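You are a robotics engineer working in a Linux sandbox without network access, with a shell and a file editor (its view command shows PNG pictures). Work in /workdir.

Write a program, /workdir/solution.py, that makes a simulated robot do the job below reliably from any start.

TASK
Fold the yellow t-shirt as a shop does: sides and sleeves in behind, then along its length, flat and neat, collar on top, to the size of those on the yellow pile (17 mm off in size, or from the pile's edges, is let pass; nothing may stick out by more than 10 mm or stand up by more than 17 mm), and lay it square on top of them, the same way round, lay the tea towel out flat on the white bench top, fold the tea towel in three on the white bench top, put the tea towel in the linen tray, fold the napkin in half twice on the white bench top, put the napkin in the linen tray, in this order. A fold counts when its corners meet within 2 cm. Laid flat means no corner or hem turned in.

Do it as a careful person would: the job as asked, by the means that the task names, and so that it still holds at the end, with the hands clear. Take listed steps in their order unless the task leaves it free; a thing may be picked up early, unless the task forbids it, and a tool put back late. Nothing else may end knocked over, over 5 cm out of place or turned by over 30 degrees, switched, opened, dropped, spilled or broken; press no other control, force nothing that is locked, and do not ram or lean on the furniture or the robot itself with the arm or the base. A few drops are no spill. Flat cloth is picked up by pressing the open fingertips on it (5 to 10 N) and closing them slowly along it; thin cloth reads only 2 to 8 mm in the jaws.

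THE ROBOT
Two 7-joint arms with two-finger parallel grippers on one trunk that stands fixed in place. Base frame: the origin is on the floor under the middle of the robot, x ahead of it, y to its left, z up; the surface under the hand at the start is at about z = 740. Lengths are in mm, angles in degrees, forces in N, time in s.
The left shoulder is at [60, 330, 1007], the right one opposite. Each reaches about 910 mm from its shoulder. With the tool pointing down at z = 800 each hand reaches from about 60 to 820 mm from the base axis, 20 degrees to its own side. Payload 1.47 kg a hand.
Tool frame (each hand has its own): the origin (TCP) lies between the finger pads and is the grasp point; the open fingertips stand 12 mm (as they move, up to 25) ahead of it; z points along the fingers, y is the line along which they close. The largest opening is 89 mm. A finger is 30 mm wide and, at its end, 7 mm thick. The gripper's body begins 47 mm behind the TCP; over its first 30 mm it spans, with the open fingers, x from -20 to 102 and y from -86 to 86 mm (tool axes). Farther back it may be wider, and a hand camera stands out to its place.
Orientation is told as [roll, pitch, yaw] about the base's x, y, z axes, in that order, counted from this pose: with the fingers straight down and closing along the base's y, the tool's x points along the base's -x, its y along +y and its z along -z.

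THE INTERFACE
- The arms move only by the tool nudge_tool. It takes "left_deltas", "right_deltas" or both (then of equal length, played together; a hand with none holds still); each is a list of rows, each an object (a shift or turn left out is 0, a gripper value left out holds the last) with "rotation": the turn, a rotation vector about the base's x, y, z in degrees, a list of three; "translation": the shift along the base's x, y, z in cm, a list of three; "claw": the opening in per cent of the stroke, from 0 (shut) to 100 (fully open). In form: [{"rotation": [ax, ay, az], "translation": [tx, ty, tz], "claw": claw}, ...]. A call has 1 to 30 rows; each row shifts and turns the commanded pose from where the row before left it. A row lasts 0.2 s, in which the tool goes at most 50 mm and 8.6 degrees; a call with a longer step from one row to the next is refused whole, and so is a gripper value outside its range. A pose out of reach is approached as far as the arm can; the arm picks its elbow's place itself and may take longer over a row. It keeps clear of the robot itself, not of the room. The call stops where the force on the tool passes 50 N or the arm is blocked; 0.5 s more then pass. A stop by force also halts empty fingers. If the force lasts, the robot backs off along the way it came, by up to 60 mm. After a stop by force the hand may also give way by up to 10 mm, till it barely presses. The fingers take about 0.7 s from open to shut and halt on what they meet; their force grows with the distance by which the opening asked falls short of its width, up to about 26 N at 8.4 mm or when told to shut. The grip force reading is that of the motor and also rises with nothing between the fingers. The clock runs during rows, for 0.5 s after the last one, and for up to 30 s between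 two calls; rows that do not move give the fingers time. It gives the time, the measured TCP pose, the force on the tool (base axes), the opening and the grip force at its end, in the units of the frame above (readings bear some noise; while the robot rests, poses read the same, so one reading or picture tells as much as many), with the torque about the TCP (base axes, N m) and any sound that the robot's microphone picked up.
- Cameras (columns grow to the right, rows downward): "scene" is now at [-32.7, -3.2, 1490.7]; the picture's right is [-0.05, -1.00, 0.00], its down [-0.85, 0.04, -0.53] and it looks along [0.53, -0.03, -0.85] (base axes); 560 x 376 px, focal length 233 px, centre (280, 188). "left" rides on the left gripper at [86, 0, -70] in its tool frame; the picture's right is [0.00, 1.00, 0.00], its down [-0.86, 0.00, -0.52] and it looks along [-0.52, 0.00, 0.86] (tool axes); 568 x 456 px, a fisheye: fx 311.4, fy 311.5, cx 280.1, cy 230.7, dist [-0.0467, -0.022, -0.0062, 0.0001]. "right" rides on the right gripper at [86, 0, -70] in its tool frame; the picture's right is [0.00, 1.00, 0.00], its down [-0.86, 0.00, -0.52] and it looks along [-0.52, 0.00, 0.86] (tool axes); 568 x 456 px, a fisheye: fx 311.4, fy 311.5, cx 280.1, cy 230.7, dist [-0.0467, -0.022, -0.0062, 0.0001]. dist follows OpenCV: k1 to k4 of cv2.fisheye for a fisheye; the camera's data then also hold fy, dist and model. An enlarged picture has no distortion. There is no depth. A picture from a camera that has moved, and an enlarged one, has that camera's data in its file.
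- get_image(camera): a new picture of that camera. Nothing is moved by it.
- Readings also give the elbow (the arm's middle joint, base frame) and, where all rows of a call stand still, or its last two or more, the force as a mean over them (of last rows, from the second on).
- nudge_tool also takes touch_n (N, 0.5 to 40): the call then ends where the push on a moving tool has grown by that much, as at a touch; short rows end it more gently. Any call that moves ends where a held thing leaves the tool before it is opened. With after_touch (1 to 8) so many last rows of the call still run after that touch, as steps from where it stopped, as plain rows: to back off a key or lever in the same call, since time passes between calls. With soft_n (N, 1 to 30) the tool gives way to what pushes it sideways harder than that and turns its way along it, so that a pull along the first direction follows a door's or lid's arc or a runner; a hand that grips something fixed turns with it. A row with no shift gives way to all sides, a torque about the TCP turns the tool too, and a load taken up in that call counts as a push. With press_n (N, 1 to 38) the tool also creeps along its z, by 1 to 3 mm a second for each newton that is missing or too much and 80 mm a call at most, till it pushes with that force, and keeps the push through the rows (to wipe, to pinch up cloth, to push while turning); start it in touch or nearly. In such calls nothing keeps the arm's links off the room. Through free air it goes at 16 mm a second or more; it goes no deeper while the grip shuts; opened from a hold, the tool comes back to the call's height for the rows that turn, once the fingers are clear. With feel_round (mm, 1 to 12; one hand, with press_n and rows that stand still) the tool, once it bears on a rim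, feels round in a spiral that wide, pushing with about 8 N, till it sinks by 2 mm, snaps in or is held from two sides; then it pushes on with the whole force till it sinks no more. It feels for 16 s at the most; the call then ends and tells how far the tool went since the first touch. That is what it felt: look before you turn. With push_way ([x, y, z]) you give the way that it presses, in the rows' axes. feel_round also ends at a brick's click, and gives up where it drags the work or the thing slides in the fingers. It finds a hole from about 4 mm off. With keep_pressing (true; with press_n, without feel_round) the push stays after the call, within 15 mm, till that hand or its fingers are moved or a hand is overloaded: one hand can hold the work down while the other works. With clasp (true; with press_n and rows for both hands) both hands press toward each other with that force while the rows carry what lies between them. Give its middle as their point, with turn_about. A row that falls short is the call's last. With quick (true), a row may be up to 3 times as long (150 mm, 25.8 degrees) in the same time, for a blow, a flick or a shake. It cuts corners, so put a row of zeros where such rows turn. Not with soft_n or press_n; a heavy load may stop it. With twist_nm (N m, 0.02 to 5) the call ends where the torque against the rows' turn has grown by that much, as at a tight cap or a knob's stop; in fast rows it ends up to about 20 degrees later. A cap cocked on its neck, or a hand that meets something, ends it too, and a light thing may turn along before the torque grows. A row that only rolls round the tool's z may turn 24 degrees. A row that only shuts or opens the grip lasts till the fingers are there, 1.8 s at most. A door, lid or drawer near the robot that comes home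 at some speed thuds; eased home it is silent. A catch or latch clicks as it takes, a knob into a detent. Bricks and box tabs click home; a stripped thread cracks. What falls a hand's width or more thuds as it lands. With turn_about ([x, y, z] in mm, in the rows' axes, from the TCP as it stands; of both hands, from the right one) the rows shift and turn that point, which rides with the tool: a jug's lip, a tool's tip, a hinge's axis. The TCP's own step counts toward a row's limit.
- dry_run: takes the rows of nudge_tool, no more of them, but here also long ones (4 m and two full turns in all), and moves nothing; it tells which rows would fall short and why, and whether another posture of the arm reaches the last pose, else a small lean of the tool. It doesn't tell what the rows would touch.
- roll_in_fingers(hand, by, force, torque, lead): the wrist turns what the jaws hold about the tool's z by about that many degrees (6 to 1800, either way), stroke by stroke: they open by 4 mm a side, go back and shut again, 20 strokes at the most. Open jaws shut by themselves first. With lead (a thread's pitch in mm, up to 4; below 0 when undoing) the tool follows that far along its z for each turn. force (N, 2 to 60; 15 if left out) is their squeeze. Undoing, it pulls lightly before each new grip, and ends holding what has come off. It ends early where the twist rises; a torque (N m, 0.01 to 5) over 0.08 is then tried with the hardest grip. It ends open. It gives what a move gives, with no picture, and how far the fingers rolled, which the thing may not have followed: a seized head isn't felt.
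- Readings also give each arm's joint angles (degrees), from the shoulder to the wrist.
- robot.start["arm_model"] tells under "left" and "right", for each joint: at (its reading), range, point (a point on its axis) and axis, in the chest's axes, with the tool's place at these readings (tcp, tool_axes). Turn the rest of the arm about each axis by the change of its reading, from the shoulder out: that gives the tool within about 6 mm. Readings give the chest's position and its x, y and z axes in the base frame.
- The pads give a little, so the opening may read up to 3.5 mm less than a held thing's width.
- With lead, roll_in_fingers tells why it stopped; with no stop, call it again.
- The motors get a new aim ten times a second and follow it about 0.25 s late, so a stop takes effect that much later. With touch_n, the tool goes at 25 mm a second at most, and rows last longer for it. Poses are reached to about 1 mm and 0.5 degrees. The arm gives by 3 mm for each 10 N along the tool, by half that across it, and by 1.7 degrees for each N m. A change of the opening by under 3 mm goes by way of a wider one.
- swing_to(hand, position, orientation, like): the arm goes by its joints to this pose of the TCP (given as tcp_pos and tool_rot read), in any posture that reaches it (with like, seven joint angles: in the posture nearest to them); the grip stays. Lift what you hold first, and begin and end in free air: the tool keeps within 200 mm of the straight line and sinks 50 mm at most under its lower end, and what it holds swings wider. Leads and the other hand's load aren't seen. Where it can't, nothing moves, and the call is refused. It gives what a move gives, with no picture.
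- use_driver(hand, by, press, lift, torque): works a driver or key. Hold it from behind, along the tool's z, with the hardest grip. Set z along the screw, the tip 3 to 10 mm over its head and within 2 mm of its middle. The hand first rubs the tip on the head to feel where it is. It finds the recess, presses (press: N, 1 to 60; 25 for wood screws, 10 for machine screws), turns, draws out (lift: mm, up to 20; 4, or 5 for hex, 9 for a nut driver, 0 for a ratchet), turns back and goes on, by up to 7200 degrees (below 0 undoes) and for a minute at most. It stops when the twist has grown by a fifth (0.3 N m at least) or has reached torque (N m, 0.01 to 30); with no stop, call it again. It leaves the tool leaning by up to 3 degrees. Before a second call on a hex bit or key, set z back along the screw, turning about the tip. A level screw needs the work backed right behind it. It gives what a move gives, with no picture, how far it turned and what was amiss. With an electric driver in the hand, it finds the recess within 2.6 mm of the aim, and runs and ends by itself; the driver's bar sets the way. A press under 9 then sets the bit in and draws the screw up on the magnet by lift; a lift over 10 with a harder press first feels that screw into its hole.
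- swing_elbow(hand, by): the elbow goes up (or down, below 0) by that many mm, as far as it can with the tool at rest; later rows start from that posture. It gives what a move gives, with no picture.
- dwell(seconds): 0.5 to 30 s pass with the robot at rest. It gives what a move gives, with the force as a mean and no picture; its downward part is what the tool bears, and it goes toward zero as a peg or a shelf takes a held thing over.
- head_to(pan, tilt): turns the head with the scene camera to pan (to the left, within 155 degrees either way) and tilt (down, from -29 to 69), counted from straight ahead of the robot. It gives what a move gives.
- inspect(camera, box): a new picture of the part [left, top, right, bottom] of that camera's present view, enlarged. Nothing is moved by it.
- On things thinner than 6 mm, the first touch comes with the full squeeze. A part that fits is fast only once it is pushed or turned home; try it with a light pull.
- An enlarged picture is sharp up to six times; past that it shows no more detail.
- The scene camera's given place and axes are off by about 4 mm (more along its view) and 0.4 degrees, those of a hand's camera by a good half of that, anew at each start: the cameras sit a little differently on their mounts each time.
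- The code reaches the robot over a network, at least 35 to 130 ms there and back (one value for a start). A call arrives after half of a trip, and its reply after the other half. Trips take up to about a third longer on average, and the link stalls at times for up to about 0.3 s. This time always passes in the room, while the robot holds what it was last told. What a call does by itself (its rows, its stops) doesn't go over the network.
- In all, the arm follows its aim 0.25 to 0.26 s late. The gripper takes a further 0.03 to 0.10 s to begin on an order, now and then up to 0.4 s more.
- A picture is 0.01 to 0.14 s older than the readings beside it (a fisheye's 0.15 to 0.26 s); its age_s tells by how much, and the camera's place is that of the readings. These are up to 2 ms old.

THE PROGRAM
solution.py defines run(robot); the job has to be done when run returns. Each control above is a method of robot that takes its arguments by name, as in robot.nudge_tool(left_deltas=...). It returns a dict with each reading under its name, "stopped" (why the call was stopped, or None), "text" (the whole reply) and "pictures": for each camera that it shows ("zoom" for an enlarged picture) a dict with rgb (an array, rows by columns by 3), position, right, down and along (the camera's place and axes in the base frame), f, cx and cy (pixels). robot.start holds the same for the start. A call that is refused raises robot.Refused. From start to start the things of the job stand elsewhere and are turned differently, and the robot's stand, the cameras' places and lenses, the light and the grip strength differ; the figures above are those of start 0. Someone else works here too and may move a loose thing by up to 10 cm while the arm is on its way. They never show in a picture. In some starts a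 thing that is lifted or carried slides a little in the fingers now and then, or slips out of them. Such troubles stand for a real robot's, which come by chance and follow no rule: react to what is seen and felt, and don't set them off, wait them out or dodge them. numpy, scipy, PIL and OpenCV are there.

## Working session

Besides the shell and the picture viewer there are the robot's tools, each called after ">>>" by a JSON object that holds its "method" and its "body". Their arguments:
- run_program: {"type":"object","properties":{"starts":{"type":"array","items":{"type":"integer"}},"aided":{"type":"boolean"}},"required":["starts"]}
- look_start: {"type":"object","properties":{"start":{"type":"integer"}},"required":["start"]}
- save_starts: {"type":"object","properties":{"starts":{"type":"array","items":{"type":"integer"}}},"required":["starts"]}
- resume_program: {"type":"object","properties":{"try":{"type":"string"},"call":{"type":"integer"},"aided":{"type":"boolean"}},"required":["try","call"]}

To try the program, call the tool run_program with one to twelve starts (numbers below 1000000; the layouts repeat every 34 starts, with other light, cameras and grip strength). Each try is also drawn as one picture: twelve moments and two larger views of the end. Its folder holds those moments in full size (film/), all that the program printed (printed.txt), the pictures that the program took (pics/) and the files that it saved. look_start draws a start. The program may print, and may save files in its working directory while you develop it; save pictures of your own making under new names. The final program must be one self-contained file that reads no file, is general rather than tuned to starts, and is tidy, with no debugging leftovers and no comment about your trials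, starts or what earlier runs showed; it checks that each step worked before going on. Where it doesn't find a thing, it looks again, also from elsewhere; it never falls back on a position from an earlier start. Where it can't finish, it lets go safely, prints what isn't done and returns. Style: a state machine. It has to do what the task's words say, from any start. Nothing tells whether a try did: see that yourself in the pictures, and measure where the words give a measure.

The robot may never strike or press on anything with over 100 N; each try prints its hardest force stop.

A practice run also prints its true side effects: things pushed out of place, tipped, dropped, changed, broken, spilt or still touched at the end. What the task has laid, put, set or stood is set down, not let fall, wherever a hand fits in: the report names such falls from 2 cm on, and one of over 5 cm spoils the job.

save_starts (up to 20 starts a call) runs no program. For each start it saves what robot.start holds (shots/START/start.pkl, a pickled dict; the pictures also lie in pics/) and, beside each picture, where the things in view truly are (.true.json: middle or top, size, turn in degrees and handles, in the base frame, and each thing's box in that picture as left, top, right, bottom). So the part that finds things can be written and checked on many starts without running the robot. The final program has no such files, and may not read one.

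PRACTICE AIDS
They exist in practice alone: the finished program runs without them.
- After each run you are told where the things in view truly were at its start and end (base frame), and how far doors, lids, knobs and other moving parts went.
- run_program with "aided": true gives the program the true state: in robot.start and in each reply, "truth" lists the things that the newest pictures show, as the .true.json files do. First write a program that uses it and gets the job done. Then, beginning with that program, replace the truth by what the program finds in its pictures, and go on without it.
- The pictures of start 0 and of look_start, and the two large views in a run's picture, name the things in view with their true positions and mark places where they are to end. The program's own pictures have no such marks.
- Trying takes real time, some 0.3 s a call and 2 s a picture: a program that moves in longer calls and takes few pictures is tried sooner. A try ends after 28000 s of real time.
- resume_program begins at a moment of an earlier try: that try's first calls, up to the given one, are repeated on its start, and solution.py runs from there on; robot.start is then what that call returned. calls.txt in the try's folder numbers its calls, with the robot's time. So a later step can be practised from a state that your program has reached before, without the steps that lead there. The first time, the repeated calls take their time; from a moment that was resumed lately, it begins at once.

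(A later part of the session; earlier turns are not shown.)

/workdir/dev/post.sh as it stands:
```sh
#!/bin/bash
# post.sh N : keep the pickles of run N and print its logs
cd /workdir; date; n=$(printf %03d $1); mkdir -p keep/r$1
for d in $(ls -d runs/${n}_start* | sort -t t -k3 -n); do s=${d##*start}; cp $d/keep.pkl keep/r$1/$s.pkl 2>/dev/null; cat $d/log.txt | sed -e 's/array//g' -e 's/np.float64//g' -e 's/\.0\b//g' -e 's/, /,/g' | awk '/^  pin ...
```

>>> {"method": "run_program", "body": {"starts": [0,2,3,5,8,10,11,12,15,17,26,29], "aided": true}}

```text
start 0: the program ran to its end; ended at 257 s after 133 calls; force stops 0; side effects: ew tray was pushed out of place; picture: runs/046_start0/film.png
truly, at the start (base frame, mm): yellow t-shirt middle [456.0, 120.0, 742.0], its own corners (two of the hem, then the upper outer ends) [[225.0, 287.0, 742.0], [225.0, -46.0, 742.0], [571.0, -132.0, 743.0], [571.0, 372.0, 743.0]], the middle of its top edge [659.0, 120.0, 742.0], 100% lying open; tea towel middle [357.0, 483.0, 758.0], its own corners [[300.0, 550.0, 741.0], [388.0, 618.0, 752.0], [407.0, 367.0, 741.0], [280.0, 355.0, 741.0]], 28% lying open; white bench top top [565.0, 120.0, 740.0], turned 90.0 degrees; tray top [602.0, 702.0, 745.0], turned -95.0 degrees; napkin middle [387.0, -344.0, 740.0], its own corners [[219.0, -254.0, 740.0], [298.0, -513.0, 740.0], [555.0, -432.0, 740.0], [478.0, -177.0, 740.0]], 100% lying open; linen tray middle [602.0, 702.0, 755.0], turned -95.0 degrees; folded yellow t-shirt middle [632.0, -317.0, 771.0], turned -88.0 degrees; folded yellow t-shirt middle [637.0, -310.0, 750.0], turned -91.0 degrees
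truly, at the end (base frame, mm): yellow t-shirt middle [847.0, -626.0, 763.0], its own corners (two of the hem, then the upper outer ends) [[765.0, -599.0, 742.0], [768.0, -655.0, 742.0], [830.0, -614.0, 741.0], [840.0, -541.0, 741.0]], the middle of its top edge [906.0, -715.0, 734.0], 23% lying open; tea towel middle [645.0, 118.0, 758.0], its own corners [[484.0, 98.0, 742.0], [605.0, 250.0, 746.0], [750.0, 227.0, 746.0], [747.0, -48.0, 746.0]], 42% lying open; white bench top top [565.0, 120.0, 740.0], turned 90.0 degrees; tray top [672.0, 83.0, 745.0], turned -90.0 degrees; napkin middle [387.0, -344.0, 740.0], its own corners [[219.0, -254.0, 740.0], [298.0, -513.0, 740.0], [555.0, -432.0, 740.0], [478.0, -177.0, 740.0]], 100% lying open; folded yellow t-shirt middle [632.0, -317.0, 771.0], turned -88.0 degrees; folded yellow t-shirt middle [637.0, -310.0, 750.0], turned -91.0 degrees
Not done: draw the napkin near; fold the napkin in half; fold the napkin in half again; put the napkin in the tray; put the tray back.
Not neat: the tea towel hangs over the tray's rim.
Not neat: the tea towel's folds have shifted.

start 2: the program ran to its end; ended at 267 s after 132 calls; force stops 0; side effects: ew tray was pushed out of place; picture: runs/046_start2/film.png
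truly, at the start (base frame, mm): yellow t-shirt middle [456.0, 70.0, 742.0], its own corners (two of the hem, then the upper outer ends) [[224.0, 237.0, 742.0], [225.0, -96.0, 742.0], [571.0, -182.0, 743.0], [571.0, 323.0, 743.0]], the middle of its top edge [659.0, 70.0, 742.0], 100% lying open; tea towel middle [357.0, 433.0, 758.0], its own corners [[300.0, 500.0, 741.0], [387.0, 568.0, 752.0], [407.0, 317.0, 741.0], [280.0, 305.0, 741.0]], 28% lying open; white bench top top [565.0, 70.0, 740.0], turned 90.0 degrees; tray top [704.0, 574.0, 745.0], turned -97.0 degrees; napkin middle [363.0, -372.0, 740.0], its own corners [[196.0, -280.0, 740.0], [271.0, -539.0, 740.0], [530.0, -464.0, 740.0], [455.0, -205.0, 740.0]], 100% lying open; linen tray middle [704.0, 574.0, 755.0], turned -97.0 degrees; folded yellow t-shirt middle [754.0, -271.0, 771.0], turned -101.0 degrees; folded yellow t-shirt middle [761.0, -266.0, 750.0], turned -104.0 degrees
truly, at the end (base frame, mm): yellow t-shirt middle [838.0, -620.0, 774.0], its own corners (two of the hem, then the upper outer ends) [[768.0, -578.0, 742.0], [773.0, -632.0, 741.0], [814.0, -648.0, 741.0], [808.0, -544.0, 741.0]], the middle of its top edge [903.0, -689.0, 742.0], 17% lying open; tea towel middle [638.0, 26.0, 756.0], its own corners [[633.0, -106.0, 801.0], [461.0, 57.0, 741.0], [753.0, 196.0, 746.0], [742.0, -76.0, 767.0]], 51% lying open; white bench top top [565.0, 70.0, 740.0], turned 90.0 degrees; tray top [678.0, 53.0, 745.0], turned -90.0 degrees; napkin middle [363.0, -372.0, 740.0], its own corners [[196.0, -280.0, 740.0], [271.0, -539.0, 740.0], [530.0, -464.0, 740.0], [455.0, -205.0, 740.0]], 100% lying open; folded yellow t-shirt middle [754.0, -271.0, 771.0], turned -101.0 degrees
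Not done: draw the napkin near; fold the napkin in half; fold the napkin in half again; put the napkin in the tray; put the tray back.
Not neat: the tea towel hangs over the tray's rim.
Not neat: the tea towel's folds have shifted.

start 3: the program ran to its end; ended at 252 s after 132 calls; force stops 0; side effects: ew tray was pushed out of place; picture: runs/046_start3/film.png
truly, at the start (base frame, mm): yellow t-shirt middle [456.0, 20.0, 742.0], its own corners (two of the hem, then the upper outer ends) [[224.0, 187.0, 742.0], [225.0, -146.0, 742.0], [571.0, -232.0, 743.0], [571.0, 273.0, 743.0]], the middle of its top edge [659.0, 20.0, 742.0], 100% lying open; tea towel middle [357.0, 383.0, 758.0], its own corners [[300.0, 450.0, 741.0], [387.0, 518.0, 752.0], [407.0, 267.0, 741.0], [280.0, 255.0, 741.0]], 28% lying open; white bench top top [565.0, 20.0, 740.0], turned 90.0 degrees; tray top [746.0, 478.0, 745.0], turned 84.0 degrees; napkin middle [367.0, -411.0, 740.0], its own corners [[239.0, -269.0, 740.0], [226.0, -539.0, 740.0], [495.0, -552.0, 740.0], [509.0, -283.0, 740.0]], 100% lying open; folded yellow t-shirt middle [645.0, -354.0, 771.0], turned -90.0 degrees; folded yellow t-shirt middle [651.0, -348.0, 750.0], turned -93.0 degrees
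truly, at the end (base frame, mm): yellow t-shirt middle [846.0, -617.0, 774.0], its own corners (two of the hem, then the upper outer ends) [[769.0, -577.0, 741.0], [780.0, -634.0, 741.0], [823.0, -619.0, 741.0], [861.0, -552.0, 741.0]], the middle of its top edge [949.0, -609.0, 750.0], 18% lying open; tea towel middle [657.0, 89.0, 757.0], its own corners [[504.0, 41.0, 760.0], [620.0, 223.0, 748.0], [763.0, 199.0, 749.0], [740.0, -79.0, 746.0]], 41% lying open; white bench top top [565.0, 20.0, 740.0], turned 90.0 degrees; tray top [677.0, 60.0, 745.0], turned 90.0 degrees; napkin middle [367.0, -411.0, 740.0], its own corners [[239.0, -269.0, 740.0], [226.0, -539.0, 740.0], [495.0, -552.0, 740.0], [509.0, -283.0, 740.0]], 100% lying open; folded yellow t-shirt middle [645.0, -354.0, 771.0], turned -90.0 degrees; folded yellow t-shirt middle [651.0, -348.0, 750.0], turned -93.0 degrees
Not done: draw the napkin near; fold the napkin in half; fold the napkin in half again; put the napkin in the tray; put the tray back.
Not neat: the tea towel hangs over the tray's rim.
Not neat: the tea towel's folds have shifted.

start 5: the program ran to its end; ended at 267 s after 132 calls; force stops 0; side effects: ew tray was pushed out of place; picture: runs/046_start5/film.png
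truly, at the start (base frame, mm): yellow t-shirt middle [456.0, 20.0, 742.0], its own corners (two of the hem, then the upper outer ends) [[224.0, 187.0, 742.0], [225.0, -146.0, 742.0], [571.0, -232.0, 743.0], [571.0, 273.0, 743.0]], the middle of its top edge [659.0, 20.0, 742.0], 100% lying open; tea towel middle [357.0, 383.0, 758.0], its own corners [[300.0, 450.0, 741.0], [387.0, 518.0, 752.0], [407.0, 267.0, 741.0], [280.0, 255.0, 741.0]], 28% lying open; white bench top top [565.0, 20.0, 740.0], turned 90.0 degrees; tray top [640.0, 499.0, 745.0], turned 96.0 degrees; napkin middle [375.0, -413.0, 740.0], its own corners [[243.0, -275.0, 740.0], [238.0, -545.0, 740.0], [508.0, -550.0, 740.0], [513.0, -280.0, 740.0]], 100% lying open; linen tray middle [640.0, 499.0, 755.0], turned 96.0 degrees; folded yellow t-shirt middle [794.0, -233.0, 771.0], turned -95.0 degrees
truly, at the end (base frame, mm): yellow t-shirt middle [844.0, -629.0, 773.0], its own corners (two of the hem, then the upper outer ends) [[781.0, -583.0, 742.0], [778.0, -625.0, 741.0], [819.0, -656.0, 741.0], [801.0, -553.0, 741.0]], the middle of its top edge [904.0, -695.0, 743.0], 19% lying open; tea towel middle [646.0, 95.0, 759.0], its own corners [[497.0, 89.0, 741.0], [624.0, 232.0, 761.0], [723.0, 209.0, 756.0], [737.0, -64.0, 746.0]], 41% lying open; white bench top top [565.0, 20.0, 740.0], turned 90.0 degrees; tray top [678.0, 64.0, 745.0], turned 90.0 degrees; napkin middle [375.0, -413.0, 740.0], its own corners [[243.0, -275.0, 740.0], [238.0, -545.0, 740.0], [508.0, -550.0, 740.0], [513.0, -280.0, 740.0]], 100% lying open
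Not done: draw the napkin near; fold the napkin in half; fold the napkin in half again; put the napkin in the tray; put the tray back.
Not neat: the tea towel hangs over the tray's rim.
Not neat: the tea towel's folds have shifted.

start 8: the program ran to its end; ended at 258 s after 132 calls; force stops 0; side effects: ew tray was pushed out of place; picture: runs/046_start8/film.png
truly, at the start (base frame, mm): yellow t-shirt middle [456.0, 20.0, 742.0], its own corners (two of the hem, then the upper outer ends) [[225.0, 187.0, 742.0], [225.0, -146.0, 742.0], [571.0, -232.0, 743.0], [571.0, 272.0, 743.0]], the middle of its top edge [659.0, 20.0, 742.0], 100% lying open; tea towel middle [357.0, 383.0, 758.0], its own corners [[300.0, 450.0, 741.0], [388.0, 518.0, 752.0], [407.0, 267.0, 741.0], [280.0, 255.0, 741.0]], 28% lying open; white bench top top [565.0, 20.0, 740.0], turned 90.0 degrees; tray top [697.0, 553.0, 745.0], turned 104.0 degrees; napkin middle [368.0, -408.0, 740.0], its own corners [[250.0, -258.0, 740.0], [218.0, -526.0, 740.0], [486.0, -558.0, 740.0], [518.0, -290.0, 740.0]], 100% lying open; folded yellow t-shirt middle [650.0, -355.0, 771.0], turned -87.0 degrees; folded yellow t-shirt middle [656.0, -348.0, 750.0], turned -89.0 degrees
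truly, at the end (base frame, mm): yellow t-shirt middle [837.0, -627.0, 773.0], its own corners (two of the hem, then the upper outer ends) [[783.0, -560.0, 742.0], [772.0, -610.0, 742.0], [791.0, -652.0, 741.0], [829.0, -546.0, 741.0]], the middle of its top edge [889.0, -573.0, 758.0], 19% lying open; tea towel middle [680.0, 62.0, 748.0], its own corners [[608.0, -84.0, 753.0], [599.0, 207.0, 746.0], [747.0, 207.0, 747.0], [757.0, -76.0, 746.0]], 36% lying open; white bench top top [565.0, 20.0, 740.0], turned 90.0 degrees; tray top [673.0, 63.0, 745.0], turned 91.0 degrees; napkin middle [368.0, -408.0, 740.0], its own corners [[250.0, -258.0, 740.0], [218.0, -526.0, 740.0], [486.0, -558.0, 740.0], [518.0, -290.0, 740.0]], 100% lying open; folded yellow t-shirt middle [650.0, -355.0, 771.0], turned -87.0 degrees; folded yellow t-shirt middle [656.0, -348.0, 750.0], turned -89.0 degrees
Not done: draw the napkin near; fold the napkin in half; fold the napkin in half again; put the napkin in the tray; put the tray back.

start 10: the program ran to its end; ended at 264 s after 133 calls; force stops 0; side effects: ew tray was pushed out of place; picture: runs/046_start10/film.png
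truly, at the start (base frame, mm): yellow t-shirt middle [456.0, 70.0, 742.0], its own corners (two of the hem, then the upper outer ends) [[224.0, 237.0, 742.0], [225.0, -96.0, 742.0], [571.0, -182.0, 743.0], [571.0, 323.0, 743.0]], the middle of its top edge [659.0, 70.0, 742.0], 100% lying open; tea towel middle [357.0, 433.0, 758.0], its own corners [[300.0, 500.0, 741.0], [387.0, 568.0, 752.0], [407.0, 317.0, 741.0], [280.0, 305.0, 741.0]], 28% lying open; white bench top top [565.0, 70.0, 740.0], turned 90.0 degrees; tray top [679.0, 525.0, 745.0], turned -21.0 degrees; napkin middle [334.0, -362.0, 740.0], its own corners [[187.0, -241.0, 740.0], [213.0, -509.0, 740.0], [482.0, -483.0, 740.0], [455.0, -214.0, 740.0]], 100% lying open; linen tray middle [679.0, 525.0, 755.0], turned -21.0 degrees
truly, at the end (base frame, mm): yellow t-shirt middle [840.0, -625.0, 775.0], its own corners (two of the hem, then the upper outer ends) [[770.0, -570.0, 742.0], [774.0, -616.0, 741.0], [815.0, -643.0, 741.0], [839.0, -563.0, 741.0]], the middle of its top edge [947.0, -619.0, 747.0], 18% lying open; tea towel middle [660.0, 64.0, 748.0], its own corners [[574.0, -75.0, 758.0], [600.0, 221.0, 746.0], [738.0, 197.0, 762.0], [740.0, -78.0, 748.0]], 37% lying open; white bench top top [565.0, 70.0, 740.0], turned 90.0 degrees; tray top [670.0, 58.0, 745.0], turned -89.0 degrees; napkin middle [334.0, -362.0, 740.0], its own corners [[187.0, -241.0, 740.0], [213.0, -509.0, 740.0], [482.0, -483.0, 740.0], [455.0, -214.0, 740.0]], 100% lying open; folded yellow t-shirt middle [709.0, -313.0, 771.0], turned -80.0 degrees; folded yellow t-shirt middle [713.0, -306.0, 750.0], turned -82.0 degrees
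Not done: draw the napkin near; fold the napkin in half; fold the napkin in half again; put the napkin in the tray; put the tray back.

start 11: the program ran to its end; ended at 253 s after 133 calls; force stops 0; side effects: ew tray was pushed out of place; picture: runs/046_start11/film.png
truly, at the start (base frame, mm): yellow t-shirt middle [456.0, -30.0, 742.0], its own corners (two of the hem, then the upper outer ends) [[225.0, 137.0, 742.0], [225.0, -196.0, 742.0], [571.0, -282.0, 743.0], [571.0, 222.0, 743.0]], the middle of its top edge [659.0, -30.0, 742.0], 100% lying open; tea towel middle [357.0, 333.0, 758.0], its own corners [[300.0, 400.0, 741.0], [388.0, 468.0, 752.0], [407.0, 217.0, 741.0], [280.0, 205.0, 741.0]], 28% lying open; white bench top top [565.0, -30.0, 740.0], turned 90.0 degrees; tray top [565.0, 643.0, 745.0], turned -8.0 degrees; napkin middle [386.0, -473.0, 740.0], its own corners [[256.0, -333.0, 740.0], [246.0, -603.0, 740.0], [516.0, -613.0, 740.0], [526.0, -343.0, 740.0]], 100% lying open
truly, at the end (base frame, mm): yellow t-shirt middle [837.0, -622.0, 768.0], its own corners (two of the hem, then the upper outer ends) [[743.0, -525.0, 746.0], [752.0, -604.0, 742.0], [783.0, -655.0, 741.0], [831.0, -537.0, 741.0]], the middle of its top edge [918.0, -575.0, 758.0], 22% lying open; tea towel middle [622.0, 25.0, 755.0], its own corners [[639.0, -149.0, 753.0], [449.0, 52.0, 749.0], [723.0, 210.0, 750.0], [734.0, -68.0, 746.0]], 50% lying open; white bench top top [565.0, -30.0, 740.0], turned 90.0 degrees; tray top [674.0, 66.0, 745.0], turned -90.0 degrees; napkin middle [386.0, -473.0, 740.0], its own corners [[256.0, -333.0, 740.0], [246.0, -603.0, 740.0], [516.0, -613.0, 740.0], [526.0, -343.0, 740.0]],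 100% lying open; folded yellow t-shirt middle [692.0, -431.0, 771.0], turned -92.0 degrees; folded yellow t-shirt middle [698.0, -425.0, 750.0], turned -95.0 degrees
Not done: draw the napkin near; fold the napkin in half; fold the napkin in half again; put the napkin in the tray; put the tray back.
Not neat: the tea towel hangs over the tray's rim.
Not neat: the tea towel's folds have shifted.

start 12: the program ran to its end; ended at 271 s after 133 calls; force stops 0; side effects: ew tray was pushed out of place; picture: runs/046_start12/film.png
truly, at the start (base frame, mm): yellow t-shirt middle [456.0, 70.0, 742.0], its own corners (two of the hem, then the upper outer ends) [[224.0, 237.0, 742.0], [225.0, -96.0, 742.0], [571.0, -182.0, 743.0], [571.0, 323.0, 743.0]], the middle of its top edge [659.0, 70.0, 742.0], 100% lying open; tea towel middle [357.0, 433.0, 758.0], its own corners [[300.0, 500.0, 741.0], [387.0, 568.0, 752.0], [407.0, 317.0, 741.0], [280.0, 305.0, 741.0]], 28% lying open; white bench top top [565.0, 70.0, 740.0], turned 90.0 degrees; tray top [727.0, 635.0, 745.0], turned -5.0 degrees; napkin middle [365.0, -383.0, 740.0], its own corners [[220.0, -259.0, 740.0], [241.0, -528.0, 740.0], [510.0, -507.0, 740.0], [489.0, -238.0, 740.0]], 100% lying open; folded yellow t-shirt middle [730.0, -322.0, 771.0], turned -56.0 degrees; linen tray middle [727.0, 635.0, 755.0], turned -5.0 degrees; folded yellow t-shirt middle [731.0, -314.0, 750.0], turned -59.0 degrees
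truly, at the end (base frame, mm): yellow t-shirt middle [840.0, -627.0, 769.0], its own corners (two of the hem, then the upper outer ends) [[763.0, -596.0, 742.0], [757.0, -649.0, 741.0], [811.0, -640.0, 741.0], [810.0, -558.0, 741.0]], the middle of its top edge [901.0, -692.0, 742.0], 20% lying open; tea towel middle [641.0, 97.0, 757.0], its own corners [[463.0, 112.0, 742.0], [622.0, 236.0, 767.0], [735.0, 195.0, 771.0], [743.0, -74.0, 746.0]], 49% lying open; white bench top top [565.0, 70.0, 740.0], turned 90.0 degrees; tray top [671.0, 68.0, 745.0], turned -90.0 degrees; napkin middle [365.0, -383.0, 740.0], its own corners [[220.0, -259.0, 740.0], [241.0, -528.0, 740.0], [510.0, -507.0, 740.0], [489.0, -238.0, 740.0]], 100% lying open; folded yellow t-shirt middle [730.0, -322.0, 771.0], turned -56.0 degrees; folded yellow t-shirt middle [731.0, -314.0, 750.0], turned -59.0 degrees
Not done: draw the napkin near; fold the napkin in half; fold the napkin in half again; put the napkin in the tray; put the tray back.
Not neat: the tea towel hangs over the tray's rim.
Not neat: the tea towel's folds have shifted.

start 15: the program ran to its end; ended at 252 s after 133 calls; force stops 0; side effects: ew tray was pushed out of place; picture: runs/046_start15/film.png
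truly, at the start (base frame, mm): yellow t-shirt middle [456.0, 20.0, 742.0], its own corners (two of the hem, then the upper outer ends) [[225.0, 187.0, 742.0], [225.0, -146.0, 742.0], [571.0, -232.0, 743.0], [571.0, 272.0, 743.0]], the middle of its top edge [659.0, 20.0, 742.0], 100% lying open; tea towel middle [357.0, 383.0, 758.0], its own corners [[300.0, 450.0, 741.0], [388.0, 518.0, 752.0], [407.0, 267.0, 741.0], [280.0, 255.0, 741.0]], 28% lying open; white bench top top [565.0, 20.0, 740.0], turned 90.0 degrees; tray top [649.0, 594.0, 745.0], turned -178.0 degrees; napkin middle [399.0, -421.0, 740.0], its own corners [[250.0, -301.0, 740.0], [279.0, -570.0, 740.0], [548.0, -541.0, 740.0], [519.0, -272.0, 740.0]], 100% lying open; linen tray middle [649.0, 594.0, 755.0], turned -178.0 degrees
truly, at the end (base frame, mm): yellow t-shirt middle [839.0, -629.0, 769.0], its own corners (two of the hem, then the upper outer ends) [[779.0, -569.0, 742.0], [780.0, -624.0, 741.0], [811.0, -653.0, 741.0], [798.0, -549.0, 741.0]], the middle of its top edge [912.0, -684.0, 742.0], 21% lying open; tea towel middle [637.0, 95.0, 758.0], its own corners [[488.0, 131.0, 748.0], [606.0, 221.0, 746.0], [744.0, 202.0, 750.0], [721.0, -72.0, 746.0]], 43% lying open; white bench top top [565.0, 20.0, 740.0], turned 90.0 degrees; tray top [669.0, 56.0, 745.0], turned 90.0 degrees; napkin middle [399.0, -421.0, 740.0], its own corners [[250.0, -301.0, 740.0], [279.0, -570.0, 740.0], [548.0, -541.0, 740.0], [519.0, -272.0, 740.0]], 100% lying open; folded yellow t-shirt middle [772.0, -306.0, 771.0], turned -62.0 degrees
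Not done: draw the napkin near; fold the napkin in half; fold the napkin in half again; put the napkin in the tray; put the tray back.
Not neat: the tea towel hangs over the tray's rim.
Not neat: the tea towel's folds have shifted.

start 17: the program ran to its end; ended at 253 s after 133 calls; force stops 0; side effects: ew tray was pushed out of place; picture: runs/046_start17/film.png
truly, at the start (base frame, mm): yellow t-shirt middle [456.0, 20.0, 742.0], its own corners (two of the hem, then the upper outer ends) [[225.0, 187.0, 742.0], [225.0, -146.0, 742.0], [571.0, -232.0, 743.0], [571.0, 272.0, 743.0]], the middle of its top edge [659.0, 20.0, 742.0], 100% lying open; tea towel middle [357.0, 383.0, 758.0], its own corners [[300.0, 450.0, 741.0], [388.0, 518.0, 752.0], [407.0, 267.0, 741.0], [280.0, 255.0, 741.0]], 28% lying open; white bench top top [565.0, 20.0, 740.0], turned 90.0 degrees; tray top [673.0, 612.0, 745.0], turned -136.0 degrees; napkin middle [384.0, -412.0, 740.0], its own corners [[242.0, -284.0, 740.0], [256.0, -554.0, 740.0], [526.0, -540.0, 740.0], [512.0, -270.0, 740.0]], 100% lying open; linen tray middle [673.0, 612.0, 755.0], turned -136.0 degrees
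truly, at the end (base frame, mm): yellow t-shirt middle [840.0, -634.0, 767.0], its own corners (two of the hem, then the upper outer ends) [[772.0, -586.0, 742.0], [773.0, -632.0, 741.0], [821.0, -640.0, 741.0], [841.0, -539.0, 741.0]], the middle of its top edge [864.0, -719.0, 742.0], 20% lying open; tea towel middle [654.0, 69.0, 748.0], its own corners [[574.0, -74.0, 765.0], [584.0, 219.0, 749.0], [739.0, 210.0, 746.0], [742.0, -68.0, 746.0]], 40% lying open; white bench top top [565.0, 20.0, 740.0], turned 90.0 degrees; tray top [671.0, 65.0, 745.0], turned -90.0 degrees; napkin middle [384.0, -412.0, 740.0], its own corners [[242.0, -284.0, 740.0], [256.0, -554.0, 740.0], [526.0, -540.0, 740.0], [512.0, -270.0, 740.0]], 100% lying open; folded yellow t-shirt middle [755.0, -325.0, 771.0], turned -59.0 degrees; folded yellow t-shirt middle [756.0, -316.0, 750.0], turned -61.0 degrees
Not done: draw the napkin near; fold the napkin in half; fold the napkin in half again; put the napkin in the tray; put the tray back.

start 26: the program ran to its end; ended at 257 s after 133 calls; force stops 0; side effects: ew tray was pushed out of place; picture: runs/046_start26/film.png
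truly, at the start (base frame, mm): yellow t-shirt middle [506.0, 20.0, 742.0], its own corners (two of the hem, then the upper outer ends) [[274.0, 187.0, 742.0], [275.0, -146.0, 742.0], [621.0, -232.0, 743.0], [621.0, 273.0, 743.0]], the middle of its top edge [709.0, 20.0, 742.0], 100% lying open; tea towel middle [407.0, 383.0, 758.0], its own corners [[350.0, 450.0, 741.0], [437.0, 518.0, 752.0], [457.0, 267.0, 741.0], [330.0, 255.0, 741.0]], 28% lying open; white bench top top [615.0, 20.0, 740.0], turned 90.0 degrees; tray top [775.0, 597.0, 745.0], turned -149.0 degrees; napkin middle [414.0, -415.0, 740.0], its own corners [[288.0, -271.0, 740.0], [271.0, -541.0, 740.0], [540.0, -558.0, 740.0], [558.0, -289.0, 740.0]], 100% lying open
truly, at the end (base frame, mm): yellow t-shirt middle [847.0, -621.0, 771.0], its own corners (two of the hem, then the upper outer ends) [[770.0, -580.0, 742.0], [777.0, -630.0, 741.0], [838.0, -606.0, 741.0], [872.0, -557.0, 741.0]], the middle of its top edge [954.0, -650.0, 748.0], 18% lying open; tea towel middle [632.0, 96.0, 757.0], its own corners [[472.0, 48.0, 745.0], [580.0, 230.0, 771.0], [742.0, 206.0, 746.0], [723.0, -75.0, 746.0]], 44% lying open; white bench top top [615.0, 20.0, 740.0], turned 90.0 degrees; tray top [669.0, 62.0, 745.0], turned -89.0 degrees; napkin middle [414.0, -415.0, 740.0], its own corners [[288.0, -271.0, 740.0], [271.0, -541.0, 740.0], [540.0, -558.0, 740.0], [558.0, -289.0, 740.0]], 100% lying open; folded yellow t-shirt middle [696.0, -411.0, 771.0], turned -75.0 degrees; folded yellow t-shirt middle [700.0, -404.0, 750.0], turned -78.0 degrees
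Not done: draw the napkin near; fold the napkin in half; fold the napkin in half again; put the napkin in the tray; put the tray back.
Not neat: the tea towel hangs over the tray's rim.
Not neat: the tea towel's folds have shifted.

start 29: the program ran to its end; ended at 269 s after 133 calls; force stops 0; side effects: ew tray was pushed out of place; picture: runs/046_start29/film.png
truly, at the start (base frame, mm): yellow t-shirt middle [456.0, 70.0, 742.0], its own corners (two of the hem, then the upper outer ends) [[225.0, 237.0, 742.0], [225.0, -96.0, 742.0], [571.0, -182.0, 743.0], [571.0, 322.0, 743.0]], the middle of its top edge [659.0, 70.0, 742.0], 100% lying open; tea towel middle [357.0, 433.0, 758.0], its own corners [[300.0, 500.0, 741.0], [388.0, 568.0, 752.0], [407.0, 317.0, 741.0], [280.0, 305.0, 741.0]], 28% lying open; white bench top top [565.0, 70.0, 740.0], turned 90.0 degrees; tray top [774.0, 616.0, 745.0], turned -75.0 degrees; napkin middle [385.0, -369.0, 740.0], its own corners [[231.0, -256.0, 740.0], [272.0, -523.0, 740.0], [539.0, -482.0, 740.0], [498.0, -215.0, 740.0]], 100% lying open; folded yellow t-shirt middle [653.0, -318.0, 771.0], turned -84.0 degrees; folded yellow t-shirt middle [658.0, -311.0, 750.0], turned -87.0 degrees; linen tray middle [774.0, 616.0, 755.0], turned -75.0 degrees
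truly, at the end (base frame, mm): yellow t-shirt middle [848.0, -619.0, 770.0], its own corners (two of the hem, then the upper outer ends) [[773.0, -569.0, 742.0], [779.0, -615.0, 741.0], [818.0, -633.0, 742.0], [878.0, -539.0, 741.0]], the middle of its top edge [948.0, -655.0, 745.0], 19% lying open; tea towel middle [670.0, 65.0, 747.0], its own corners [[580.0, -70.0, 751.0], [608.0, 219.0, 746.0], [750.0, 199.0, 747.0], [732.0, -76.0, 746.0]], 35% lying open; white bench top top [565.0, 70.0, 740.0], turned 90.0 degrees; tray top [670.0, 60.0, 745.0], turned -90.0 degrees; napkin middle [385.0, -369.0, 740.0], its own corners [[231.0, -256.0, 740.0], [272.0, -523.0, 740.0], [539.0, -482.0, 740.0], [498.0, -215.0, 740.0]], 100% lying open; folded yellow t-shirt middle [653.0, -318.0, 771.0], turned -84.0 degrees; folded yellow t-shirt middle [658.0, -311.0, 750.0], turned -87.0 degrees
Not done: draw the napkin near; fold the napkin in half; fold the napkin in half again; put the napkin in the tray; put the tray back.
```

```bash
cd /workdir; dev/post.sh 46 > view/r46.txt 2>&1; for f in runs/*/log.txt; do h=$(head -1 $f); if echo "$h" | grep -qi "edge\|carry\|stack"; then echo "$(echo $f | cut -d/ -f2) $h | $(grep -B1 -E 'stow_t' $f | grep -v STOP | tr '\n' ' ' | sed -e 's/\[[0-9]*\/[0-9]*\]//g' -e 's/([0-9,]*) [-0-9.]*deg [0-9x]*//' -e 's/  */ /g' | cut -c1-120)"; fi; done | grep -v "^04[456]" | cut -c1-220 | head -80
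```

```text
026_start11 L 11 spread_roll=0 spread_iron=0 spread_height=1 spread_op=60 third_late=110 edge_in=10 edge_op=44 quarter_at=0.5 crease_roll=45 | 
026_start15 L 15 apex_in=12 apex_op=50 spread_iron=12 third_late=60 third_end=-18 edge_roll=25 seed_lift=0 quarter_two=42 quarter_op=60 crease_in=4 crease_op=34 crease_two=38 | 
026_start17 L 17 spread_height=20 spread_iron=0 spread_op=36 third_op=50 third_end=-12 edge_in=14 edge_op=64 seed_lift=90 seed_op=48 quarter_op=60 half_op=78 | 
026_start2 L 2 spread_iron=0 third_late=60 third_end=-5 edge_in=14 edge_op=52 seed_lift=0 quarter_at=0.33 crease_two=38 | 
026_start3 L 3 spread_roll=0 spread_iron=0 spread_height=25 spread_op=40 third_late=95 edge_roll=20 seed_lift=0 quarter_two=38 crease_two=38 crease_in=14 crease_op=52 | 
026_start5 L 5 spread_roll=-50 third_lift=75 third_late=85 edge_in=26 edge_op=76 seed_at=22 seed_lift=35 crease_in=4 crease_op=34 slide_ahead=0 | 
026_start8 L 8 apex_in=10 apex_op=44 third_end=-8 edge_roll=-15 quarter_two=38 crease_two=38 slide_ahead=80 | 
028_start10 L 10 edge_in=12 edge_op=48 edge_drop=5 quarter_at=28 quarter_tilt=0 quarter_drag=40 half_op=60 | 
028_start11 L 11 edge_tilt=-12 quarter_at=45 quarter_tilt=-14 quarter_op=78 crease_drop=4 | 
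028_start12 L 12 edge_tilt=-12 edge_drop=5 quarter_at=20 quarter_drag=110 napkin_tilt=22 half_op=60 | 
028_start15 L 15 edge_in=28 edge_op=80 quarter_at=55 quarter_op=78 crease_drag=80 | 
028_start17 L 17 edge_in=10 edge_op=64 quarter_at=35 quarter_roll=25 napkin_tilt=8 crease_roll=10 | 
028_start2 L 2 edge_drop=2.5 quarter_at=28 crease_drop=0 half_op=60 | 
028_start26 L 26 edge_in=6 edge_op=36 quarter_at=40 quarter_tilt=25 half_op=50 napkin_tilt=22 crease_roll=45 | 
028_start29 L 29 edge_in=28 edge_op=80 edge_drop=5 edge_pace=9 quarter_at=40 quarter_op=48 quarter_tilt=-14 crease_in=0 crease_op=40 | 
028_start3 L 3 edge_drop=5 quarter_at=45 quarter_drag=110 crease_in=4 crease_op=36 | 
028_start5 L 5 edge_drop=7 quarter_at=55 quarter_tilt=-14 half_op=50 | 
028_start8 L 8 edge_in=12 edge_op=48 quarter_at=35 quarter_op=48 crease_in=16 crease_op=56 | 
035_start37 L 11 third_apex=108 third_slope=0.8 edge_in=20 edge_op=78 crease_drag=75 |  pinch l13.6 r13.1 stow_t [[-66, -145], [-57, 152], [97, 140], [87, -140]] top 29 
040_start0 L 0 edge_in=8 edge_op=50 third_release=50 |  laid [[-65, -148], [-52, 149], [63, 142], [62, -132]] 36 [8.6, 3.9] stow_t [[-70, -145], [-52, 150], [95, 139], [81, -1
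040_start1 L 1 edge_in=8 edge_op=50 edge_creep=20 third_release=50 third_ahead=8 |  laid [[-54, -167], [-88, 128], [36, 146], [62, -126]] 48 [3.0, 4.0] stow_t [[-62, -163], [-88, 129], [88, 129], [99, -1
040_start13 L 13 edge_in=8 edge_op=50 third_release=36 third_ahead=0 |  laid [[-66, -149], [-51, 148], [65, 142], [62, -135]] 34 [8.1, 3.5] stow_t [[-68, -145], [-51, 151], [96, 144], [80, -1
040_start18 L 18 edge_in=8 edge_op=50 edge_creep=20 |  laid [[-50, -157], [-64, 139], [64, 143], [63, -145]] 35 [4.7, 9.6] stow_t [[-48, -156], [-66, 137], [89, 144], [98, -1
040_start21 L 21 edge_in=14 edge_op=62 edge_creep=26 third_release=50 |  laid [[-48, -161], [-65, 138], [50, 141], [49, -130]] 49 [6.6, 4.3] stow_t [[-61, -155], [-60, 143], [86, 145], [86, -1
040_start24 L 24 edge_in=8 edge_op=50 third_release=50 third_ahead=8 |  laid [[-68, -146], [-51, 151], [63, 143], [63, -137]] 36 [8.1, 2.7] stow_t [[-67, -145], [-52, 151], [99, 141], [94, -1
040_start28 L 28 edge_in=8 edge_op=50 edge_creep=20 third_release=36 third_ahead=0 |  laid [[-66, -142], [-49, 155], [63, 146], [59, -123]] 39 [7.9, 2.7] stow_t [[-66, -142], [-52, 152], [92, 148], [100, -
040_start31 L 31 edge_in=14 edge_op=62 edge_creep=26 |  laid [[-65, -148], [-63, 148], [51, 139], [51, -148]] 37 [9.0, 10.7] stow_t [[-65, -150], [-70, 142], [98, 121], [86, -
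040_start4 L 4 edge_in=14 edge_op=62 edge_creep=26 third_release=36 third_ahead=0 |  laid [[-172, -15], [-54, 167], [53, 142], [53, -139]] 53 [8.9, 12.4] stow_t [[-176, -13], [-55, 167], [83, 147], [82, -
040_start6 L 6 edge_in=8 edge_op=50 |  laid [[-48, -168], [-141, 61], [66, 149], [60, -123]] 53 [13.1, 2.7] stow_t [[-47, -168], [-140, 59], [88, 149], [87, -
040_start7 L 7 edge_in=8 edge_op=50 edge_creep=20 third_release=50 |  laid [[-52, -153], [-66, 140], [63, 142], [61, -133]] 32 [4.3, 8.6] stow_t [[-53, -153], [-66, 139], [81, 143], [91, -1
040_start9 L 9 edge_in=14 edge_op=62 edge_creep=26 third_release=50 third_ahead=8 |  laid [[-60, -163], [-84, 134], [46, 150], [49, -130]] 47 [3.4, 8.0] stow_t [[-64, -161], [-83, 136], [63, 150], [77, -1
042_start0 L 0 edge_in=8.0 |  pinch l6.0 r2.3 stow_t [[-132, -149], [-132, 137], [-4, 164], [58, -117]] top 36 
042_start10 L 10 edge_in=3.0 edge_drop=4.5 third_short=21.0 |  >> Trying to put the tea towel in the tray: the tea towel is not in the tray. stow_t [[-276, -157], [-268, 138], [-150,
042_start11 L 11 edge_in=8.0 |  pinch l2.7 r2.6 stow_t [[-69, -142], [-60, -26], [25, 149], [39, -126]] top 29 
042_start12 L 12 edge_in=3.0 |  pinch l4.3 r4.6 stow_t [[-131, -142], [-133, 145], [7, 162], [48, -117]] top 36 
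042_start15 L 15 edge_in=3.0 edge_drop=4.5 third_short=21.0 |  pinch l6.4 r6.7 stow_t [[-140, -144], [-137, 143], [0, 161], [43, -115]] top 36 
042_start17 L 17 edge_in=8.0 |  pinch l2.8 r2.4 stow_t [[-135, -145], [-127, 142], [42, 157], [62, -128]] top 36 
042_start2 L 2 edge_in=3.0 |  pinch l11.2 r2.6 stow_t [[-139, -165], [-147, 124], [8, 149], [28, -125]] top 39 
042_start26 L 26 edge_in=3.0 |  pinch l2.3 r5.2 stow_t [[-139, -149], [-139, 140], [47, 143], [48, -142]] top 37 
042_start29 L 29 edge_in=3.0 edge_drop=4.5 third_short=21.0 |  fetch_tray pinch l2.4 r2.1 stow_t (672,60) 0.2deg 210x350 [[-138, -144], [-130, 141], [50, 143], [47, -148]] top 37 
042_start3 L 3 edge_in=3.0 edge_drop=4.5 third_short=21.0 |  pinch l2.4 r2.5 stow_t [[-136, -140], [-129, 148], [28, 158], [52, -125]] top 36 
042_start5 L 5 edge_in=8.0 |  pinch l3.8 r2.6 stow_t [[-125, -143], [-126, 149], [32, 163], [60, -115]] top 36 
042_start8 L 8 edge_in=3.0 |  pinch l6.4 r2.4 stow_t [[-138, -141], [-148, 148], [10, 158], [48, -122]] top 37 
```

```bash
cd /workdir && for r in 040 041; do for f in runs/${r}_*/log.txt; do echo "$(echo $f | cut -d/ -f2) $(head -1 $f | tr ' ' '\n' | grep -E 'quarter|half|crease|rub' | tr '\n' ' ')"; grep -E "halve_n|quarter_n|stow_n" $f | sed -e 's/\[[0-9]*\/[0-9]*\]//g' -e 's/([-0-9,]*) [-0-9.]*deg//' -e 's/, /,/g' -e 's/  */ /g' | cut -c1-130; done; done
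```

```text
040_start0 
 halve_n 235x107 gaps [33,34] [[-127,-37],[-98,-56],[96,-64],[122,-45]] top 21
 quarter_n 110x112 SPREAD 47 [[63,-33],[21,-56],[38,-66],[50,-49]] top 31
 stow_n 210x349 SPREAD 40 [[33,22],[48,-14],[66,-1],[51,11]] top 26
040_start1 
 halve_n 269x113 gaps [5,5] [[-138,-55],[-134,-58],[135,-57],[132,-61]] top 10
 quarter_n 132x112 SPREAD 18 [[69,-51],[65,-53],[55,-55],[52,-58]] top 19
 stow_n 209x348 SPREAD 15 [[54,27],[55,24],[56,15],[54,12]] top 33
040_start13 
 halve_n 271x113 gaps [3,7] [[-133,-53],[-136,-52],[134,-57],[137,-51]] top 12
 quarter_n 131x112 SPREAD 9 [[60,-54],[66,-51],[69,-56],[67,-52]] top 21
 stow_n 210x350 SPREAD 11 [[51,24],[48,30],[58,32],[55,29]] top 29
040_start18 
 halve_n 266x111 gaps [4,7] [[-138,-53],[-134,-54],[135,-55],[131,-60]] top 7
 quarter_n 119x111 SPREAD 14 [[59,-44],[58,-42],[62,-52],[56,-56]] top 27
 stow_n 208x348 SPREAD 11 [[49,13],[44,17],[53,21],[55,17]] top 27
040_start21 
 halve_n 264x111 gaps [4,9] [[-134,-44],[-134,-53],[136,-54],[135,-50]] top 2
 quarter_n 130x110 SPREAD 16 [[61,-44],[65,-52],[71,-56],[68,-53]] top 20
 stow_n 210x349 SPREAD 18 [[46,25],[50,34],[58,39],[55,35]] top 26
040_start24 
 halve_n 267x115 gaps [5,16] [[-134,-50],[-138,-53],[131,-60],[135,-44]] top 8
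 quarter_n 120x115 SPREAD 19 [[58,-42],[63,-46],[61,-61],[60,-43]] top 23
 stow_n 211x351 SPREAD 20 [[46,19],[50,27],[66,21],[48,23]] top 44
040_start28 
 halve_n 269x116 gaps [5,9] [[-133,-52],[-134,-57],[136,-60],[137,-51]] top 5
 quarter_n 130x115 SPREAD 21 [[60,-50],[64,-50],[68,-57],[63,-37]] top 17
 stow_n 211x352 SPREAD 27 [[63,10],[61,18],[68,24],[41,21]] top 47
040_start31 
 halve_n 271x113 gaps [2,3] [[-136,-55],[-134,-56],[135,-56],[133,-54]] top 4
 quarter_n 132x115 SPREAD 14 [[59,-45],[63,-45],[66,-57],[61,-56]] top 19
 stow_n 210x349 SPREAD 15 [[48,21],[45,29],[58,32],[56,25]] top 42
040_start4 
 halve_n 272x114 gaps [4,10] [[-133,-55],[-137,-53],[132,-60],[137,-52]] top 5
 quarter_n 131x111 SPREAD 38 [[32,-51],[46,-47],[68,-56],[66,-35]] top 20
 stow_n 209x349 SPREAD 40 [[58,-7],[47,13],[59,31],[41,29]] top 51
040_start6 
 halve_n 266x112 gaps [5,7] [[-135,-48],[-134,-55],[136,-56],[135,-51]] top 6
 quarter_n 129x109 SPREAD 9 [[70,-46],[69,-53],[66,-54],[63,-51]] top 16
 stow_n 208x347 SPREAD 10 [[42,32],[47,33],[50,26],[45,25]] top 42
040_start7 
 halve_n 270x114 gaps [6,9] [[-141,-50],[-136,-57],[134,-56],[129,-59]] top 6
 quarter_n 130x113 SPREAD 19 [[67,-43],[67,-51],[65,-54],[56,-37]] top 20
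 stow_n 208x347 SPREAD 22 [[50,29],[53,31],[57,27],[36,21]] top 25
040_start9 
 halve_n 269x114 gaps [3,5] [[-137,-53],[-134,-54],[135,-54],[132,-58]] top 9
 quarter_n 127x111 SPREAD 11 [[65,-45],[63,-46],[66,-53],[61,-55]] top 23
 stow_n 208x349 SPREAD 13 [[55,22],[50,26],[52,35],[55,30]] top 37
041_start0 rub_speed=60 
 halve_n 258x85 gaps [19,35] [[-135,-39],[-100,-34],[136,-19],[121,-31]] top 16
 quarter_n 123x71 SPREAD 30 [[61,-29],[36,-35],[65,-26],[44,-31]] top 22
 stow_n 210x349 SPREAD 31 [[31,29],[39,0],[33,30],[35,12]] top 25
041_start10 rub_speed=28 
 halve_n 267x113 gaps [3,9] [[-137,-54],[-134,-53],[136,-50],[133,-58]] top 2
 quarter_n 135x113 SPREAD 13 [[71,-51],[66,-51],[63,-51],[59,-57]] top 17
 stow_n 211x351 SPREAD 11 [[61,26],[60,15],[54,19],[54,18]] top 40
041_start12 rub_speed=60 
 halve_n 265x108 gaps [3,8] [[-137,-40],[-138,-48],[131,-55],[133,-52]] top 11
 quarter_n 129x108 SPREAD 13 [[64,-40],[68,-48],[69,-52],[64,-50]] top 16
 stow_n 208x346 SPREAD 14 [[41,28],[48,32],[54,32],[55,25]] top 33
041_start15 rub_speed=28 
 halve_n 267x112 gaps [5,6] [[-141,-49],[-137,-52],[133,-52],[129,-57]] top 5
 quarter_n 131x113 SPREAD 16 [[69,-48],[64,-49],[59,-48],[54,-55]] top 19
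 stow_n 209x348 SPREAD 13 [[57,23],[55,16],[57,14],[56,10]] top 47
041_start19 rub_speed=130 
 halve_n 271x114 gaps [2,5] [[-137,-55],[-136,-53],[134,-54],[133,-59]] top 5
 quarter_n 128x109 SPREAD 39 [[35,-29],[42,-41],[68,-51],[62,-40]] top 32
 stow_n 208x347 SPREAD 42 [[40,-12],[48,-6],[53,28],[42,24]] top 36
041_start2 rub_speed=60 
 halve_n 266x110 gaps [4,13] [[-132,-48],[-136,-50],[134,-59],[136,-47]] top 12
 quarter_n 126x109 SPREAD 30 [[47,-46],[55,-47],[68,-57],[63,-27]] top 18
 stow_n 208x346 SPREAD 28 [[53,7],[54,14],[60,29],[33,23]] top 35
041_start22 rub_speed=60 
 halve_n 263x110 gaps [3,9] [[-130,-53],[-133,-54],[137,-58],[139,-49]] top 11
 quarter_n 128x109 SPREAD 29 [[60,-51],[70,-51],[71,-58],[65,-29]] top 16
 stow_n 208x347 SPREAD 26 [[55,21],[54,32],[57,33],[32,25]] top 36
041_start29 rub_speed=130 
 halve_n 264x104 gaps [2,2] [[-133,-51],[-133,-49],[136,-55],[136,-53]] top 12
 quarter_n 264x205 SPREAD 228 [[72,104],[39,102],[107,-116],[125,-86]] top 35
 quarter_n 264x205 SPREAD 228 [[72,104],[39,101],[108,-116],[126,-86]] top 35
 quarter_n 264x205 SPREAD 228 [[72,104],[39,101],[107,-116],[125,-86]] top 35
041_start3 rub_speed=28 
 halve_n 267x110 gaps [0,1] [[-138,-53],[-138,-53],[132,-56],[131,-56]] top 6
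 quarter_n 133x109 SPREAD 14 [[64,-44],[66,-50],[54,-51],[52,-50]] top 18
 stow_n 210x350 SPREAD 15 [[50,23],[52,26],[53,12],[50,11]] top 35
041_start33 rub_speed=28 
 halve_n 269x115 gaps [4,9] [[-138,-56],[-135,-54],[135,-54],[131,-63]] top 9
 quarter_n 134x116 SPREAD 23 [[69,-50],[62,-51],[53,-52],[49,-61]] top 18
 stow_n 211x350 SPREAD 20 [[55,23],[52,17],[53,6],[59,3]] top 45
041_start5 rub_speed=130 
 halve_n 252x71 gaps [69,97] [[-140,26],[-122,-41],[134,-35],[107,59]] top 10
 quarter_n 118x95 SPREAD 103 [[76,27],[48,-35],[62,-44],[38,56]] top 21
041_start8 rub_speed=130 
 halve_n 271x112 gaps [1,2] [[-135,-57],[-137,-56],[133,-60],[134,-59]] top 6
 quarter_n 121x114 SPREAD 72 [[53,-45],[61,-43],[56,-57],[28,9]] top 31
 stow_n 206x344 SPREAD 62 [[51,12],[49,15],[55,20],[-4,0]] top 34
```

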